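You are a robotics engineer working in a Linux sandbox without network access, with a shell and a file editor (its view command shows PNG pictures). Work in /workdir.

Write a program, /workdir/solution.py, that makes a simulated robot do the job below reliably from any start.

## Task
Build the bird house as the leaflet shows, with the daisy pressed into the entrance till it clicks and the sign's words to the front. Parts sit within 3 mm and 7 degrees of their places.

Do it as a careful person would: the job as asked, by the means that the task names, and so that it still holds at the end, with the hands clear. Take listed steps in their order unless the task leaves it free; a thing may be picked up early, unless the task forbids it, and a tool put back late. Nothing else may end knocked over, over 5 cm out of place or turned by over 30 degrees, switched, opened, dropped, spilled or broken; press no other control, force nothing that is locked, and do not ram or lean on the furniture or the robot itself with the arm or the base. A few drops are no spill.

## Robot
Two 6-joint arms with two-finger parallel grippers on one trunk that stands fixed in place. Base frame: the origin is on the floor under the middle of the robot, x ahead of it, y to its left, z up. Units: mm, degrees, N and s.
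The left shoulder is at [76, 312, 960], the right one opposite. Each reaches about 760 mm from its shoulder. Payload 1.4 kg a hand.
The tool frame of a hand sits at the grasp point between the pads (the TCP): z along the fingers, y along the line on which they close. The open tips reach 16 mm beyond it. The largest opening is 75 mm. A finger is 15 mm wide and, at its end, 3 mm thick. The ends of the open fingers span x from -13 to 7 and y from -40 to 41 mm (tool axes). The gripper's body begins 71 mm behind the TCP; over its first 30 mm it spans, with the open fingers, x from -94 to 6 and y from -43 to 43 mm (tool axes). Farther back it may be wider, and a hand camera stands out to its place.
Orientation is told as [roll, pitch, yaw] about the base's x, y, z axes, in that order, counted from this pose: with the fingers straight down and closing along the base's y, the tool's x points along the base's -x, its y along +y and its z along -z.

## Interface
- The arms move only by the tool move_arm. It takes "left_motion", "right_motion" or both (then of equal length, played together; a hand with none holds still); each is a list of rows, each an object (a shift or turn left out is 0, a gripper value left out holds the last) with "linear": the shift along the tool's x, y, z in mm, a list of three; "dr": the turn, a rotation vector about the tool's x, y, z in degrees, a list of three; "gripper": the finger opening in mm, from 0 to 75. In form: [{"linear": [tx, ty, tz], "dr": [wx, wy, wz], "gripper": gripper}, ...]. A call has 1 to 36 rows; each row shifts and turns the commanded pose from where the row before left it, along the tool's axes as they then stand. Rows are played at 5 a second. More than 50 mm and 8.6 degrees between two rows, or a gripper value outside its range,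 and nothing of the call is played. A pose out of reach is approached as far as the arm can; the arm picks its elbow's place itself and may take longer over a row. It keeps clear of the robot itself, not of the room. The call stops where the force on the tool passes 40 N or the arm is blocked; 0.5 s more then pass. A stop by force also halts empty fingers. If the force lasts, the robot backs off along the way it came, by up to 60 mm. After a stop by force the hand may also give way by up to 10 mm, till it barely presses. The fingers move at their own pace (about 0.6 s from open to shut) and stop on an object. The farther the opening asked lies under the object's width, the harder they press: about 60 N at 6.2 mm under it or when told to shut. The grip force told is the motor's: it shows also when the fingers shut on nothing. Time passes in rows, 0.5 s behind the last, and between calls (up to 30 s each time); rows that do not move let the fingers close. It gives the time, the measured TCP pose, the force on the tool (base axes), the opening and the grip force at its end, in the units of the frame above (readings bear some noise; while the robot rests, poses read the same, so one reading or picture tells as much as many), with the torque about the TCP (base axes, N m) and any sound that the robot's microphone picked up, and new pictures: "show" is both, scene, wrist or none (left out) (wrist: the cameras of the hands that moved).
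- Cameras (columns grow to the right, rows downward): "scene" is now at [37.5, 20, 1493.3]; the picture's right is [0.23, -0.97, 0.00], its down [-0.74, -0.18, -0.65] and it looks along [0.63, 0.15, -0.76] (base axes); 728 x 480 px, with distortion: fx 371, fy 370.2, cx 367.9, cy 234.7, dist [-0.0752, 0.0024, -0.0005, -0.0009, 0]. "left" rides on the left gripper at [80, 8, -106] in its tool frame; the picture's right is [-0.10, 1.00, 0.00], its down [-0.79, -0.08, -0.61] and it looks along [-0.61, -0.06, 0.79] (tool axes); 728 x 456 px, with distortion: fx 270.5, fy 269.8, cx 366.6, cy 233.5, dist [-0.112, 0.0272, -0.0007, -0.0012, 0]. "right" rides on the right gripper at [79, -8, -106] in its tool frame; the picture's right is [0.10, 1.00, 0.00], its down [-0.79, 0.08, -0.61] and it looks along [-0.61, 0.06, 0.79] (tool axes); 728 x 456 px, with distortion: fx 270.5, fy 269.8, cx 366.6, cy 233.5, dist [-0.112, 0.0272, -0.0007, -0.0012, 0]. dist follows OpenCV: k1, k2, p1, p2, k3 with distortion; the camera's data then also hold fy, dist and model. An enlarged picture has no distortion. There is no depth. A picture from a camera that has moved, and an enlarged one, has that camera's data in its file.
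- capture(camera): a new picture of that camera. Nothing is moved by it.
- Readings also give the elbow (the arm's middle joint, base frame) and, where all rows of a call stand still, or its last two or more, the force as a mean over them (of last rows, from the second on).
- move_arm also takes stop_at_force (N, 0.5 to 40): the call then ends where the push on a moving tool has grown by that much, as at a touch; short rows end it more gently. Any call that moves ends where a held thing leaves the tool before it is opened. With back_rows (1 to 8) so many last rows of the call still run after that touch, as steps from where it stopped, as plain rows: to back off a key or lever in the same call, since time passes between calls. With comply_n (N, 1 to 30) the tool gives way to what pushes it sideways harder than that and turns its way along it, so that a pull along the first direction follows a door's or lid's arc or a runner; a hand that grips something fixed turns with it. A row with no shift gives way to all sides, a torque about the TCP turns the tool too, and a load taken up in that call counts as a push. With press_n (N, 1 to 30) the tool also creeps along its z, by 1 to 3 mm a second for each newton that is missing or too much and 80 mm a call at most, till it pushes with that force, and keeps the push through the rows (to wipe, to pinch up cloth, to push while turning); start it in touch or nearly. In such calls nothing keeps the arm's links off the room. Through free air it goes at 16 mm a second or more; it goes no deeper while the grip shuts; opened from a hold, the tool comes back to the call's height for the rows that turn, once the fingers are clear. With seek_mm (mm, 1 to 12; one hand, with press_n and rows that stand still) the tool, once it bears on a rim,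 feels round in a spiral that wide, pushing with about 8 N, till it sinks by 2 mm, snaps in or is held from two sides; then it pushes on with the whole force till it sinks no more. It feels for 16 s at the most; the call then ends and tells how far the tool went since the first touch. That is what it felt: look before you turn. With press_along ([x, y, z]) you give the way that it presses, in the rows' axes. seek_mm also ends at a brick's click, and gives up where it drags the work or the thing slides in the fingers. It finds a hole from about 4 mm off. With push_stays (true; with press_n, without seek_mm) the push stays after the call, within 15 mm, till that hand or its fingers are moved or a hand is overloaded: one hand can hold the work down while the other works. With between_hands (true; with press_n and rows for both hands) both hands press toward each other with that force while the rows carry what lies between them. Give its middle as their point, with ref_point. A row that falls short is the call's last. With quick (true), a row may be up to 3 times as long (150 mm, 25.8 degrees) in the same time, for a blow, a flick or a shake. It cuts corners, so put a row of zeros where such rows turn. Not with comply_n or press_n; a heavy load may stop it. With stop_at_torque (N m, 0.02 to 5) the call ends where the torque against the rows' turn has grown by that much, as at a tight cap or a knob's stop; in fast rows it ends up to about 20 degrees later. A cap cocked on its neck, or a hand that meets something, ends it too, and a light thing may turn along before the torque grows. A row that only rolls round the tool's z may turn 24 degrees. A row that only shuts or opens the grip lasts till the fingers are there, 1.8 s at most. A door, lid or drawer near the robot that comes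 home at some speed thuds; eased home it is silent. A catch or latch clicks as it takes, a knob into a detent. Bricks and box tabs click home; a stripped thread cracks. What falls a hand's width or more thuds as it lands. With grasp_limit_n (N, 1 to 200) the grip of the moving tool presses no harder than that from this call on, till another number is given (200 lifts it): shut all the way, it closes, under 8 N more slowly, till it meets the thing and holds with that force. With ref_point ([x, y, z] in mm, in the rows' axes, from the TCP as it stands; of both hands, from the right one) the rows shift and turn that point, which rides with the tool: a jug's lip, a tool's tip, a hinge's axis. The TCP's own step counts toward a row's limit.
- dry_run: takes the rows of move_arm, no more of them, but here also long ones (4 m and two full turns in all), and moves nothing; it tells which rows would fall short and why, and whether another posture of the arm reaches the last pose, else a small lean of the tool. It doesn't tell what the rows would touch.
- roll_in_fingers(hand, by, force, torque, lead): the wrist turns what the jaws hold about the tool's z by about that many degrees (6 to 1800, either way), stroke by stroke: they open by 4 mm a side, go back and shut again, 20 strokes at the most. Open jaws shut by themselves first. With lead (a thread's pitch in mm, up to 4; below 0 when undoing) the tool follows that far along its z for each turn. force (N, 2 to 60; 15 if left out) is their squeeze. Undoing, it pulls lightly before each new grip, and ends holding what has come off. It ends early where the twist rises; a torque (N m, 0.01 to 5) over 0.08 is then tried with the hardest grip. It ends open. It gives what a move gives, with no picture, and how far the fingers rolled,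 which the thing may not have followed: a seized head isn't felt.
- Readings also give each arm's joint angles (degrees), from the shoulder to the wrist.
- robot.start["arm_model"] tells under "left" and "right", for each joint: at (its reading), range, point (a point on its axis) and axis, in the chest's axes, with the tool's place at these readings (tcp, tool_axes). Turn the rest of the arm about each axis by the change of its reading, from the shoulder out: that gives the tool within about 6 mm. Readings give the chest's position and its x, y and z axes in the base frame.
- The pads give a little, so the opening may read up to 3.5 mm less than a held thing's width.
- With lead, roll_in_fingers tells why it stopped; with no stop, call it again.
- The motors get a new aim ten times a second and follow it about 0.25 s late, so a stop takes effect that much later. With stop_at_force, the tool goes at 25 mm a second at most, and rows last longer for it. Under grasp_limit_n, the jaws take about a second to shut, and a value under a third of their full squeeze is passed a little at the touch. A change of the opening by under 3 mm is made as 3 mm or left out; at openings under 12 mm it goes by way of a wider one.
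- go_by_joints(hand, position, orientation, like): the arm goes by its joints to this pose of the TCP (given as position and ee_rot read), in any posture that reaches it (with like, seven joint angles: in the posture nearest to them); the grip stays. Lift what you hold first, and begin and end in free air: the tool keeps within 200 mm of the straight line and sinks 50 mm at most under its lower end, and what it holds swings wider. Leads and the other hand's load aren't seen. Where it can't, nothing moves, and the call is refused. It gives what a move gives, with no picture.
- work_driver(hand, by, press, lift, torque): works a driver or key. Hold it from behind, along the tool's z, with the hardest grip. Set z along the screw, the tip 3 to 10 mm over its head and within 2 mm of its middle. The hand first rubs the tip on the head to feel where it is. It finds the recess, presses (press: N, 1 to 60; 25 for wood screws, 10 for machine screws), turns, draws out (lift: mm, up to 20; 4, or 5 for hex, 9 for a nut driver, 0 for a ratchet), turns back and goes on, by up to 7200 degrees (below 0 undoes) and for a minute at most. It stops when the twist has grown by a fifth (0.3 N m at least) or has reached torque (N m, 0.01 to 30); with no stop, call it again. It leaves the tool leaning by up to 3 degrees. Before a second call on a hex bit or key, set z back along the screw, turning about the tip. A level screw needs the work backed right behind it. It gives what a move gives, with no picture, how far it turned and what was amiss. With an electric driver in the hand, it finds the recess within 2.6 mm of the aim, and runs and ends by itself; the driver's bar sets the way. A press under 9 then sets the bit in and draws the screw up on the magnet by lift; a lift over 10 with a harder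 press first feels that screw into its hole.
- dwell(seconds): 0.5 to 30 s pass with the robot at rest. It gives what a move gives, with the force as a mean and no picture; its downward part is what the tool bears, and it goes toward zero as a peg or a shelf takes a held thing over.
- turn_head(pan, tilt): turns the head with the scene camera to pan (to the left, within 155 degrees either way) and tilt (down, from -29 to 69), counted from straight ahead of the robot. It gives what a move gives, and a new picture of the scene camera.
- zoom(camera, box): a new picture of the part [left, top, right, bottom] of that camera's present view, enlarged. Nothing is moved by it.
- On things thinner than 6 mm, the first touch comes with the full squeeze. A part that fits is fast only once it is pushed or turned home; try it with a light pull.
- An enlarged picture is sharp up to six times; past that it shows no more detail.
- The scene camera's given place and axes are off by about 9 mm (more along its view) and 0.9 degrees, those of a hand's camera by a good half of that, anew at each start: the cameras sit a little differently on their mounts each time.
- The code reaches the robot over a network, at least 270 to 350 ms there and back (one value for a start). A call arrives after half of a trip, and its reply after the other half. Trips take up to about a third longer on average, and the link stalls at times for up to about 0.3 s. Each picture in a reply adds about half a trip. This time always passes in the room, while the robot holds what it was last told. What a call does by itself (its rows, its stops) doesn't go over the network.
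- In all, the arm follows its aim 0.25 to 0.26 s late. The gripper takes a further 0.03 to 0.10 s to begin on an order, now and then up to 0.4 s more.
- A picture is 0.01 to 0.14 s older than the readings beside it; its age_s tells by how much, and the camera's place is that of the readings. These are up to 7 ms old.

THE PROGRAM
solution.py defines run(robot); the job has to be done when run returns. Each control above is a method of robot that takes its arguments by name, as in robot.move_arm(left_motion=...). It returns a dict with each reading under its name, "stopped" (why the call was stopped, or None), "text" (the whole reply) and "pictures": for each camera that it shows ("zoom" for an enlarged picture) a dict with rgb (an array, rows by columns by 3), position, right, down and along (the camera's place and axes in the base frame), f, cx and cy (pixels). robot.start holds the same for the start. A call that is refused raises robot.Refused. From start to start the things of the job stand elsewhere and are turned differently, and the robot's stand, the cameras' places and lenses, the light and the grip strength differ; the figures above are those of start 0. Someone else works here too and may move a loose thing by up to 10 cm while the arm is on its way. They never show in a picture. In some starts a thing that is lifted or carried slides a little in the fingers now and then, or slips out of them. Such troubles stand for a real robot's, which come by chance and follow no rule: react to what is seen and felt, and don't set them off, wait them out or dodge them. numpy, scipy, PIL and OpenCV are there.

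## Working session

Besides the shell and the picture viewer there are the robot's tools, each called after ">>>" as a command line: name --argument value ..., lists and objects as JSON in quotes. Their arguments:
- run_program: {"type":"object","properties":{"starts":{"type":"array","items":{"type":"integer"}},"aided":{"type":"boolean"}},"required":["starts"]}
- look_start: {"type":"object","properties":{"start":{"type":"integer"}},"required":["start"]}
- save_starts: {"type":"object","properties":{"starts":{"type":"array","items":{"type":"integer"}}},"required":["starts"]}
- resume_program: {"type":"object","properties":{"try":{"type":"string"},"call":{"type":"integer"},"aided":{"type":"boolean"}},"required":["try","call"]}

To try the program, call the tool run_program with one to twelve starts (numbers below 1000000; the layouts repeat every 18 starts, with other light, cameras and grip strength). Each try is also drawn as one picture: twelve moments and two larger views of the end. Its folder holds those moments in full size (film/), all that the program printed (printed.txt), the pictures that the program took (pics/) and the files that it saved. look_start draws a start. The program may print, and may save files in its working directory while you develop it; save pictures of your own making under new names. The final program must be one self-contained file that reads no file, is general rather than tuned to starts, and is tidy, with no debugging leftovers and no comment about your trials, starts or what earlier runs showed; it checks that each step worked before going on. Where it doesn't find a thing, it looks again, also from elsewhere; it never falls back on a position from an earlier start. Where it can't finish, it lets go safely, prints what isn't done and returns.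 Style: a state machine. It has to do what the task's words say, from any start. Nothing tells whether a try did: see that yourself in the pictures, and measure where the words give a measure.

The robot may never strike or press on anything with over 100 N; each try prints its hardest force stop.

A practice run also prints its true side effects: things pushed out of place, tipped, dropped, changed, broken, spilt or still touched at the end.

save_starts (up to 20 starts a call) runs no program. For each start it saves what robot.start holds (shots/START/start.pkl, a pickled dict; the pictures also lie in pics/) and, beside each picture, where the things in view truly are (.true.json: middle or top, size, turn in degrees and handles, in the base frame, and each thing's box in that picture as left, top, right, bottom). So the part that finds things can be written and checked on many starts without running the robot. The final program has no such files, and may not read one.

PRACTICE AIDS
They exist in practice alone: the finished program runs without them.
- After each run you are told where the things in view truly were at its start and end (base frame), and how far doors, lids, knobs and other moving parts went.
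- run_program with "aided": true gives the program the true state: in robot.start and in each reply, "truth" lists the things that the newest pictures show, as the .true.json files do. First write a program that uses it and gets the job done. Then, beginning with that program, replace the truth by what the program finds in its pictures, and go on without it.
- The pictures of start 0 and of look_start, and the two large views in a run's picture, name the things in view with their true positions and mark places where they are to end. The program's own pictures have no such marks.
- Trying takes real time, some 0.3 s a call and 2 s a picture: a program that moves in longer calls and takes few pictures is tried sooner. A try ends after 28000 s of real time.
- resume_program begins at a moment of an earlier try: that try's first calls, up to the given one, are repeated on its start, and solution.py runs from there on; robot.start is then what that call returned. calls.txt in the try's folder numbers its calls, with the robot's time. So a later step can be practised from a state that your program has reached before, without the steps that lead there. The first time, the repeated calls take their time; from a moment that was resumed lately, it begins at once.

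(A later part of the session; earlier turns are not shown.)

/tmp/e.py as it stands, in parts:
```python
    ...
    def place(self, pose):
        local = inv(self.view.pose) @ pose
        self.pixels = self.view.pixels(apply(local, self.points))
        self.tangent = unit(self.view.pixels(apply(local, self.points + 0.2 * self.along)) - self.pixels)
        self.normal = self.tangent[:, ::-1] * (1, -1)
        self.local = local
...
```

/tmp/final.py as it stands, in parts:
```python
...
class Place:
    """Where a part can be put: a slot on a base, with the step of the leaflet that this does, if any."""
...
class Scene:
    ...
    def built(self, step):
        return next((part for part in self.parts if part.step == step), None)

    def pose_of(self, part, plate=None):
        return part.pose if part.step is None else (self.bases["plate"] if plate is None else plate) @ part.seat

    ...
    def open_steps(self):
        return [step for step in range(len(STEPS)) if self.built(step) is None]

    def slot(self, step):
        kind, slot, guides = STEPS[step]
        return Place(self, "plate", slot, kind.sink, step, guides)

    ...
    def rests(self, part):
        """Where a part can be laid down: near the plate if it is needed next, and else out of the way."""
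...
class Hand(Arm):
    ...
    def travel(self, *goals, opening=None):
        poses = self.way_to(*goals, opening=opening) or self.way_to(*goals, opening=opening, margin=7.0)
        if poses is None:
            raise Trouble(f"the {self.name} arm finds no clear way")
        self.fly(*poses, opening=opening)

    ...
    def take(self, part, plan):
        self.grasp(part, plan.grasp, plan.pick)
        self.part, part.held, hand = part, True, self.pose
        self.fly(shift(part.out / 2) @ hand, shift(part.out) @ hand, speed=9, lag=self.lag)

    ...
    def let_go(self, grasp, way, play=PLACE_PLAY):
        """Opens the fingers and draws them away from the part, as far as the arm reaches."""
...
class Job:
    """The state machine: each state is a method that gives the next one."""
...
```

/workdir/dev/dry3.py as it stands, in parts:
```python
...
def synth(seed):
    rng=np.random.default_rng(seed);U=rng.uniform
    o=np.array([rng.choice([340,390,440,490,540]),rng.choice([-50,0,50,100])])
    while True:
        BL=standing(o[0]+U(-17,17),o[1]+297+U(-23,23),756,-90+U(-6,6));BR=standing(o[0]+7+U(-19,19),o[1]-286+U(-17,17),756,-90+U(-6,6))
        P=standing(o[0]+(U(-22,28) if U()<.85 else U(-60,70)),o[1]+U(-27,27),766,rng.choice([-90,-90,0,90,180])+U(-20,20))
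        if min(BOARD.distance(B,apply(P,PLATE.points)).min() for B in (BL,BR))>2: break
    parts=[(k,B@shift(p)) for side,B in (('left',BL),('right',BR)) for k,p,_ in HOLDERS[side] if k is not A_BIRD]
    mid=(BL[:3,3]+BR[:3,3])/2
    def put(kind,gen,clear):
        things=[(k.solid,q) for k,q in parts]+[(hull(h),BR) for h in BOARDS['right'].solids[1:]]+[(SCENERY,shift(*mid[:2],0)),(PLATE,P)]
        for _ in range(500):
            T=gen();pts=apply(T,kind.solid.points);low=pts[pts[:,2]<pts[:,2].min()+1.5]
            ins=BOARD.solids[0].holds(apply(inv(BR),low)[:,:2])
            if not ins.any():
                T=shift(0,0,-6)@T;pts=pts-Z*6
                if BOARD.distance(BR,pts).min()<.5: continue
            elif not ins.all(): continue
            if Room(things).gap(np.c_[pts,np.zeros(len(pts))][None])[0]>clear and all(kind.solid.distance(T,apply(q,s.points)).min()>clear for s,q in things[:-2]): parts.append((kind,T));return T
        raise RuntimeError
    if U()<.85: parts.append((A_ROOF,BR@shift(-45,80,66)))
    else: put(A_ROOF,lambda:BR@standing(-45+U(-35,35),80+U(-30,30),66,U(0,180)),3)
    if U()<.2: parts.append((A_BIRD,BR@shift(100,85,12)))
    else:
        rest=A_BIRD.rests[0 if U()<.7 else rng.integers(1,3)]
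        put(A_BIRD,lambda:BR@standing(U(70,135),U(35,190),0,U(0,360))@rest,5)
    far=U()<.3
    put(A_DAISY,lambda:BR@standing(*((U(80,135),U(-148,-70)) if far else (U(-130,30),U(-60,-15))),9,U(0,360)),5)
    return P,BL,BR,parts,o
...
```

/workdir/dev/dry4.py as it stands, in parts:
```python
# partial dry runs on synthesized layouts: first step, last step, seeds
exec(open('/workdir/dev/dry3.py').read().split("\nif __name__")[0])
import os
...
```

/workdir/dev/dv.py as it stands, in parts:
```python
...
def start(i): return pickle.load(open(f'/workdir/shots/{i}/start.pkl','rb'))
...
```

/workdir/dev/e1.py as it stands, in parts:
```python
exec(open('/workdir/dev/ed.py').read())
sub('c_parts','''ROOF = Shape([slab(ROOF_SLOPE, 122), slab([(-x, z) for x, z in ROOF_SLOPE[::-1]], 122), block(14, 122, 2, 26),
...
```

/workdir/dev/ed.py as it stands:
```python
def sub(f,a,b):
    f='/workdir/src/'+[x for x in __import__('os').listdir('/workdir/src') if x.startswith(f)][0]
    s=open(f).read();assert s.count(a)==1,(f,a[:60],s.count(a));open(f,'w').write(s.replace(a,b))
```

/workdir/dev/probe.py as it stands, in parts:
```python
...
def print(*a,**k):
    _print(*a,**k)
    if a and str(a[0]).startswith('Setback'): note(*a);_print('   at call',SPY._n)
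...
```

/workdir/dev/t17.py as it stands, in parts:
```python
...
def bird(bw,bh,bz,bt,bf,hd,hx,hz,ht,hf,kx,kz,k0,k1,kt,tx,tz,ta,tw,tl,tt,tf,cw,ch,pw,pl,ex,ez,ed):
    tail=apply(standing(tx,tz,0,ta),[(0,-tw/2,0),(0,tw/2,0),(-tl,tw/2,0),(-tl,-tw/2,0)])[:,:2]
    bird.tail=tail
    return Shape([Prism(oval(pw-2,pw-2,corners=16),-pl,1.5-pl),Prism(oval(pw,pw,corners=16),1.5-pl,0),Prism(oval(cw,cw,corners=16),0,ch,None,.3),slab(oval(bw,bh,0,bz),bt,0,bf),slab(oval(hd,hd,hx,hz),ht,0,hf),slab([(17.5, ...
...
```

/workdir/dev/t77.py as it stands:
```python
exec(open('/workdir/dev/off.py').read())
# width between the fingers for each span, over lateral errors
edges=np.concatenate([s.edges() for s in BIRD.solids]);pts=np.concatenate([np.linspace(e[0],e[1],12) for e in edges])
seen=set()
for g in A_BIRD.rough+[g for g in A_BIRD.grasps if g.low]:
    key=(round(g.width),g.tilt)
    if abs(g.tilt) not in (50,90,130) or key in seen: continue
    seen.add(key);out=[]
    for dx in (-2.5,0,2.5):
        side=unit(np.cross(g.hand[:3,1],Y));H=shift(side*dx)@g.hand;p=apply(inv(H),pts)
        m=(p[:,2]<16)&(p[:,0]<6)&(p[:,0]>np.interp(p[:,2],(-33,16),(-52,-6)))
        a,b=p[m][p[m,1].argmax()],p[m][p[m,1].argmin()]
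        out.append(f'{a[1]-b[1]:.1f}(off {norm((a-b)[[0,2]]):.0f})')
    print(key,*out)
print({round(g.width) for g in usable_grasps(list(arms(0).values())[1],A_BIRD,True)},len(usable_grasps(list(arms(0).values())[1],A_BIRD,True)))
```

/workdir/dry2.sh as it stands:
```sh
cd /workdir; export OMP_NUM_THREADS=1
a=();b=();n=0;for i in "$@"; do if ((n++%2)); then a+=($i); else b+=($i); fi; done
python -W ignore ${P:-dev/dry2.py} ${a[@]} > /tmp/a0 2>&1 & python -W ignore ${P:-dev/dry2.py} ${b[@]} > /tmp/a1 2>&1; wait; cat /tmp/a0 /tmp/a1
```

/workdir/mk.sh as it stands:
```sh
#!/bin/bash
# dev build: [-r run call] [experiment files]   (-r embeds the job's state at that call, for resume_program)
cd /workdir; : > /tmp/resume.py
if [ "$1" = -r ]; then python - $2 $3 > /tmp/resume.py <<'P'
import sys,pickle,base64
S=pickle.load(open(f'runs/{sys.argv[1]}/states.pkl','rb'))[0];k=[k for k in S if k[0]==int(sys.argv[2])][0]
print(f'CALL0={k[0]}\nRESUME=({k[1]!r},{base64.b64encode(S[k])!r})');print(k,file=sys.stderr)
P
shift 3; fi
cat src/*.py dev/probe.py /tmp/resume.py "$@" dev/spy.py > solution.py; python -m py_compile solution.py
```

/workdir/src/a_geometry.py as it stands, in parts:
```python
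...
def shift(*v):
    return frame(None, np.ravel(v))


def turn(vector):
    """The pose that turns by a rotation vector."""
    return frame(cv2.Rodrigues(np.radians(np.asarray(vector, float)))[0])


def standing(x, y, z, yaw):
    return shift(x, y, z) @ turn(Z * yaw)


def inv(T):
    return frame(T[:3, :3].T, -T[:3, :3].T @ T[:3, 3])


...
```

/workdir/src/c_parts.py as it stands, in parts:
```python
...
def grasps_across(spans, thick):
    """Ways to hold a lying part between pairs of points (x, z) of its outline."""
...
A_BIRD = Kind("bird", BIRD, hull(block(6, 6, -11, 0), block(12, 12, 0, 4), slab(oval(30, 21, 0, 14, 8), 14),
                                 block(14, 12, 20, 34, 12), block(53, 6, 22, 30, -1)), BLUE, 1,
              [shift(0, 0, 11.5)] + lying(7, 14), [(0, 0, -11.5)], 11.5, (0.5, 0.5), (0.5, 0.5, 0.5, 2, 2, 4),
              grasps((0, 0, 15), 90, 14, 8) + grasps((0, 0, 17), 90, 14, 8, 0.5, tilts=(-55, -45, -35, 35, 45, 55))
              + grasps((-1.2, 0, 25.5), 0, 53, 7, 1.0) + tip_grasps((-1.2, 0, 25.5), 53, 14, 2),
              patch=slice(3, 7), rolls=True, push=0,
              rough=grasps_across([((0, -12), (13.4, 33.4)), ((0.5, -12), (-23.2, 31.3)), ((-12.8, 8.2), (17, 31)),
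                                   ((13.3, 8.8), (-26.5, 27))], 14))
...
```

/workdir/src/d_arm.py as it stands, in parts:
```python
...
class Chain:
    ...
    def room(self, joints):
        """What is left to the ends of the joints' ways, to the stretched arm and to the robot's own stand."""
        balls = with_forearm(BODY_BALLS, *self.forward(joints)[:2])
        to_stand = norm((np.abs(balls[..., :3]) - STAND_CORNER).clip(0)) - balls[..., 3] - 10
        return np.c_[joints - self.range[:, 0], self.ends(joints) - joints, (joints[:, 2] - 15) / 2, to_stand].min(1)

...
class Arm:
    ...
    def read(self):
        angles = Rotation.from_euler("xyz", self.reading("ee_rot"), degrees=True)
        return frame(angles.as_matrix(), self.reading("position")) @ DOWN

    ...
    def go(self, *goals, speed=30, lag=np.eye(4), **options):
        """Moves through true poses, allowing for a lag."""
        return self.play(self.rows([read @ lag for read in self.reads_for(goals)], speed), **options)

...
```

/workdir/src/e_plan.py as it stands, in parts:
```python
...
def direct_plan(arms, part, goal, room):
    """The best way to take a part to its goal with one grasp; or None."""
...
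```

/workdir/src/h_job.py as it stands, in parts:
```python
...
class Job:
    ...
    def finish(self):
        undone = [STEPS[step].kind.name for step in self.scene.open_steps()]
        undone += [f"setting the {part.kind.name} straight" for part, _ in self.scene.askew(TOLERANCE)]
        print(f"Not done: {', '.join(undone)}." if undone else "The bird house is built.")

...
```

```bash
cd /workdir; python - <<'P'
exec(open('/workdir/dev/ed.py').read())
sub('c_parts','((-12.8, 8.2), (17, 31)),','((-13.2, 8), (25.5, 27)),')
P
python dev/t77.py | grep -E "^\((42|43),"
python - <<'P'
s=open('/workdir/dev/dry3.py').read()
s=s.replace("rest=A_BIRD.rests[0 if U()<.7 else rng.integers(1,3)]","rest=A_BIRD.rests[0 if U()<.7 and seed<1000 else rng.integers(1,3)]").replace("if U()<.2: parts","if U()<.2 and seed<1000: parts")
open('/workdir/dev/dry3.py','w').write(s)
P
(ST=13,13 P=dev/dry4.py timeout 560 bash dry2.sh 3 10 13 24 26 29 41 67 $(seq 1000 1031) ) > /tmp/o1 2>&1; cat /tmp/a0 /tmp/a1 | sort -n | sed 's/ r([^)]*)//; s/ d([^)]*)//; s/ P[-0-9]*//; s/The bird house is built.//' | cut -c1-170
```

```text
(43, -130) 42.7(off 5) 42.7(off 5) 43.4(off 11)
(43, -90) 42.7(off 5) 42.7(off 5) 42.7(off 5)
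(43, -50) 42.7(off 5) 42.7(off 5) 42.7(off 5)
(43, 130) 42.7(off 9) 42.7(off 9) 43.4(off 12)
(43, 90) 43.4(off 12) 45.1(off 15) 46.0(off 16)
(43, 50) 49.4(off 22) 49.4(off 22) 49.4(off 22)
3 OK o=540,-50 b(123,40,-105,0) 43s bir:R47/130 bir:R53/70 bir:R14/50
10 OK o=490,100 b(117,188,-69,0) 35s bir:R47/130 bir:R53/60
13 OK o=540,100 b(123,184,-166,0) 46s bir:R43/130 bir:L53/-60 bir:L14/50
24 OK o=390,0 b(80,176,-67,0) 38s bir:R47/130 bir:R53/50
26 OK o=540,0 b(89,129,92,0) 32s bir:R47/-50 bir:R53/60
29 FAIL o=540,-50 b(119,189,-141,0) 6s Setback: the bird cannot be brought to its place.
41 OK o=490,100 b(132,178,21,1) 12s bir:R43/50 bir:R53/40
67 OK o=490,0 b(83,123,-71,0) 47s bir:R44/120 bir:R53/60 bir:R14/40
1000 OK o=390,50 b(89,183,-107,0) 40s bir:R47/120 bir:R53/50
1001 OK o=540,50 b(83,136,-117,0) 46s bir:R47/130 bir:R53/80 bir:L53/40
1002 OK o=490,0 b(69,36,-66,0) 2s bir:R53/90
1003 OK o=390,-50 b(79,115,-170,0) 14s bir:R44/-90 bir:R14/40
1004 OK o=490,-50 b(76,180,-70,0) 34s bir:R47/130 bir:R53/60
1005 OK o=440,-50 b(124,54,38,0) 1s bir:R53/90
1006 OK o=440,0 b(107,183,50,0) 34s bir:R49/-50 bir:R53/60
1007 OK o=340,-50 b(127,127,82,0) 41s bir:R47/-60 bir:R53/50
1008 OK o=390,-50 b(79,43,-69,0) 15s bir:R53/50 bir:R14/40
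1009 OK o=490,-50 b(109,113,27,0) 34s bir:R44/-50 bir:R53/80
1010 OK o=490,-50 b(77,64,-10,0) 47s bir:R43/-50 bir:R53/60 bir:R14/40
1011 OK o=390,0 b(101,132,4,0) 13s bir:R44/140 bir:R14/40
1012 OK o=490,0 b(75,50,-134,0) 11s bir:R43/60 bir:L53/30
1013 OK o=340,100 b(123,110,-162,0) 15s bir:R53/90 bir:L53/40
1014 OK o=440,0 b(80,115,-18,0) 38s bir:R43/120 bir:R53/50
1015 OK o=440,0 b(84,139,-38,0) 12s bir:R53/-50 bir:R14/40
1016 OK o=490,-50 b(102,184,-81,0) 46s bir:R49/130 bir:R53/80 bir:R14/40
1017 OK o=540,100 b(86,38,115,0) 27s bir:R44/-80 bir:L53/40 bir:L14/40
1018 OK o=540,50 b(94,34,35,0) 36s bir:R44/-50 bir:R53/100
1019 OK o=390,-50 b(89,188,81,0) 2s bir:R53/80
1020 OK o=540,50 b(115,180,-28,0) 34s bir:R43/130 bir:R53/80
1021 OK o=340,0 b(93,188,-120,0) 41s bir:R47/120 bir:R53/50
1022 OK o=540,-50 b(94,46,-75,0) 12s bir:R53/50 bir:R14/50
1023 OK o=390,0 b(89,172,113,0) 53s bir:R49/-50 bir:R53/50 bir:R14/40
1024 OK o=440,0 b(122,192,-155,0) 38s bir:R44/130 bir:R53/50
1025 OK o=490,100 b(121,186,136,0) 50s bir:R44/-50 bir:R53/80 bir:R14/50
1026 OK o=490,-50 b(91,120,177,0) 11s bir:R53/-50 bir:R53/40
1027 OK o=490,-50 b(133,172,61,0) 34s bir:R49/-50 bir:R53/60
1029 OK o=440,100 b(77,176,-57,0) 36s bir:R47/130 bir:R53/50
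```

```bash
cd /workdir; python - <<'P'
exec(open('/workdir/dev/ed.py').read())
sub('c_parts','''rough=grasps_across([((0, -12), (13.4, 33.4)), ((0.5, -12), (-23.2, 31.3)), ((-13.2, 8), (25.5, 27)),
                                   ((13.3, 8.8), (-26.5, 27))], 14))''','''rough=grasps_across([((-3.5, -10.5), (26.5, 26)), ((1, -12), (11.5, 33.7)), ((0.5, -12), (-23.2, 31.3)),
                                   ((13.3, 8.8), (-26.5, 27))], 14))''')
P
sed -i 's/key=(round(g.width),g.tilt)/key=(round(g.width,1),g.tilt)/' dev/t77.py; python dev/t77.py | grep -E "^\((np.float64.)?(47|46)"
(ST=13,13 P=dev/dry4.py timeout 560 bash dry2.sh 3 10 13 24 26 29 41 1010 1012 1014 1020 $(seq 1030 1045) ) > /tmp/o1 2>&1; cat /tmp/a0 /tmp/a1 | sort -n | sed 's/ r([^)]*)//; s/ d([^)]*)//; s/ P[-0-9]*//; s/The bird house is built.//' | cut -c1-170
```

```text
(np.float64(47.2), -130) 46.8(off 4) 46.8(off 4) 46.8(off 4)
(np.float64(47.2), -90) 46.8(off 4) 46.8(off 4) 46.8(off 4)
(np.float64(47.2), -50) 46.8(off 4) 46.8(off 4) 46.8(off 4)
(np.float64(47.2), 130) 46.8(off 4) 46.8(off 4) 46.8(off 4)
(np.float64(47.2), 90) 46.8(off 4) 46.8(off 4) 46.8(off 4)
(np.float64(47.2), 50) 46.8(off 4) 46.8(off 4) 46.8(off 4)
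(np.float64(46.9), -130) 47.2(off 7) 47.2(off 7) 47.2(off 7)
(np.float64(46.9), -90) 47.2(off 7) 47.2(off 7) 47.2(off 7)
(np.float64(46.9), -50) 47.2(off 6) 47.2(off 6) 47.2(off 7)
(np.float64(46.9), 130) 47.2(off 7) 47.2(off 7) 47.2(off 7)
(np.float64(46.9), 90) 47.2(off 7) 47.2(off 7) 47.2(off 7)
(np.float64(46.9), 50) 47.2(off 7) 47.2(off 7) 47.2(off 7)
3 OK o=540,-50 b(123,40,-105,0) 44s bir:R47/130 bir:R53/70 bir:R14/50
10 OK o=490,100 b(117,188,-69,0) 35s bir:R47/130 bir:R53/60
13 FAIL o=540,100 b(123,184,-166,0) 6s Setback: the bird cannot be brought to its place.
24 OK o=390,0 b(80,176,-67,0) 39s bir:R47/130 bir:R53/50
26 OK o=540,0 b(89,129,92,0) 33s bir:R47/-50 bir:R53/60
29 FAIL o=540,-50 b(119,189,-141,0) 6s Setback: the bird cannot be brought to its place.
41 FAIL o=490,100 b(132,178,21,1) 7s Setback: the bird cannot be brought to its place.
1010 OK o=490,-50 b(77,64,-10,0) 46s bir:R47/-50 bir:R53/60 bir:R14/40
1012 OK o=490,0 b(75,50,-134,0) 37s bir:R44/130 bir:R53/60
1014 OK o=440,0 b(80,115,-18,0) 39s bir:R47/130 bir:R53/50
1020 OK o=540,50 b(115,180,-28,0) 35s bir:R47/130 bir:R53/80
1030 OK o=390,-50 b(95,39,3,0) 1s bir:R53/90
1031 OK o=540,50 b(74,128,57,0) 45s bir:R47/-50 bir:R53/60 bir:R14/50
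1032 OK o=440,100 b(76,170,30,0) 40s bir:R44/-50 bir:R53/90
1033 OK o=440,100 b(114,172,37,0) 40s bir:R44/-60 bir:R53/80
1034 OK o=490,100 b(119,183,84,0) 51s bir:R47/-50 bir:L53/-40 bir:L53/40
1035 FAIL o=340,0 b(75,169,-59,0) 7s Setback: the bird cannot be brought to its place.
1036 OK o=390,0 b(74,180,-152,0) 39s bir:R44/120 bir:R53/50
1037 OK o=390,0 b(120,181,-160,0) 47s bir:R47/120 bir:R53/60 bir:R14/40
1038 OK o=440,0 b(72,40,-79,0) 34s bir:R47/130 bir:R53/50
1039 OK o=440,100 b(82,180,94,0) 44s bir:R47/-50 bir:R53/50 bir:R14/50
1040 OK o=390,100 b(93,55,-154,0) 35s bir:R49/130 bir:R53/50
1041 OK o=540,100 b(100,132,116,0) 27s bir:R47/-50 bir:R53/70
1042 OK o=490,0 b(129,181,-25,0) 30s bir:R47/130 bir:R53/60
1043 OK o=490,-50 b(106,188,-10,0) 11s bir:R53/-50 bir:R14/40
1044 OK o=390,-50 b(125,35,-127,0) 13s bir:R53/70 bir:R14/40
1045 OK o=490,100 b(80,54,-120,0) 49s bir:R49/130 bir:L53/-40 bir:L14/40
```

```bash
cd /workdir; cat > dev/ex_bird.py <<'P'

# dev only: topples the bird on the right board again and again
TOPPLE={'left':3,'rng':None}
_finish=Job.finish
def _topple(s):
    sc=s.scene;bird=sc.built(13)
    if not TOPPLE['left'] or bird is None or sc.open_steps(): return _finish(s)
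    if TOPPLE['rng'] is None: TOPPLE['rng']=np.random.default_rng(int(abs(s.link.robot.start['right_position'][0]*1000)))
    U=TOPPLE['rng'].uniform;TOPPLE['left']-=1;print('built; toppling at call',SPY._n)
    pose=sc.pose_of(bird);bird.step,bird.pose,bird.out=None,pose,sc.slot(13).out
    h=s.hands[1];room=h.room(bird);plan=None
    for _ in range(60):
        x,y=U(60,130),U(35,165)
        if np.hypot(x-100,y-85)<35: continue
        goal=Place(sc,'right',standing(x,y,17,U(0,360))@turn(X*U(-1,1)*8+Y*(28 if U()<.5 else -28)),0)
        plan=direct_plan([h],bird,goal,room)
        if plan: break
    if not plan: bird.step=13;return _finish(s)
    s.part,s.plan=bird,plan;h.take(bird,plan);hand=plan.place.part@inv(h.hold)
    h.travel(shift(0,0,35)@hand);h.go(hand,speed=8,lag=h.idle);h.let_go(plan.grasp,plan.place,25)
    s.fruitless,s.fewest_open=0,1
    for g in A_BIRD.grasps+A_BIRD.rough: g.cost=COST0[id(g)]
    return s.survey
_topple.__name__='finish';Job.finish=_topple
COST0={id(g):g.cost for g in A_BIRD.grasps+A_BIRD.rough}
PATIENCE=14
P
cat dev/spy.py | head -70; ./mk.sh dev/ex_bird.py
```

```text
import pickle, time, sys, traceback
np.set_printoptions(precision=2,suppress=True,linewidth=170)
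LOG=[]
class Spy:
    def __init__(s,robot):
        s._r=robot;s.start=robot.start;s.Refused=robot.Refused;s._n=globals().get('CALL0',0);s._f=open('spy.txt','w');s.truth=robot.start.get('truth');s._t=0
    def __getattr__(s,name):
        def f(**k):
            r=getattr(s._r,name)(**k);s._n+=1
            if r.get('truth'): s.truth=r['truth']
            h='left' if 'left_motion' in k or k.get('camera')=='left' or k.get('hand')=='left' else 'right'
            extra=[l for l in r['text'].split('\n') if not l.startswith(('time_s','left','right','chest','head pan'))]
            line=f"{s._n} {name} "+str({a:(len(b) if 'motion' in a else b) for a,b in k.items()})
            if 'left_position' in r:
                s._t=r['time_s']
                line+=f" t={r['time_s']} p={r[h+'_position']} r={r[h+'_ee_rot']} f={r[h+'_force']} gap={r[h+'_finger_gap']} g={r[h+'_grip_force']}"
                odd=[a for a in r if not a.startswith(('time_s','left','right','chest','head pan','text','pictures','truth','stopped'))]
                line+=f" stopped={r['stopped']} "+str({a:r[a] for a in odd})+' | '.join(extra)[:300]
            if 'reach' in r['text']: line+=' TEXT '+' | '.join(l for l in r['text'].split('\n') if 'reach' in l)[:600]
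            s._f.write(line+'\n');s._f.flush()
            return r
        return f
_run=run
def run(robot):
    global SPY
    SPY=Spy(robot)
    try: _run(SPY)
    except Exception: traceback.print_exc(file=sys.stdout)
    pickle.dump(LOG,open('log.pkl','wb'));pickle.dump((STATES,PLAYS),open('states.pkl','wb'))
    print('cpu',time.process_time(),'calls',SPY._n,'t',SPY._t)
```

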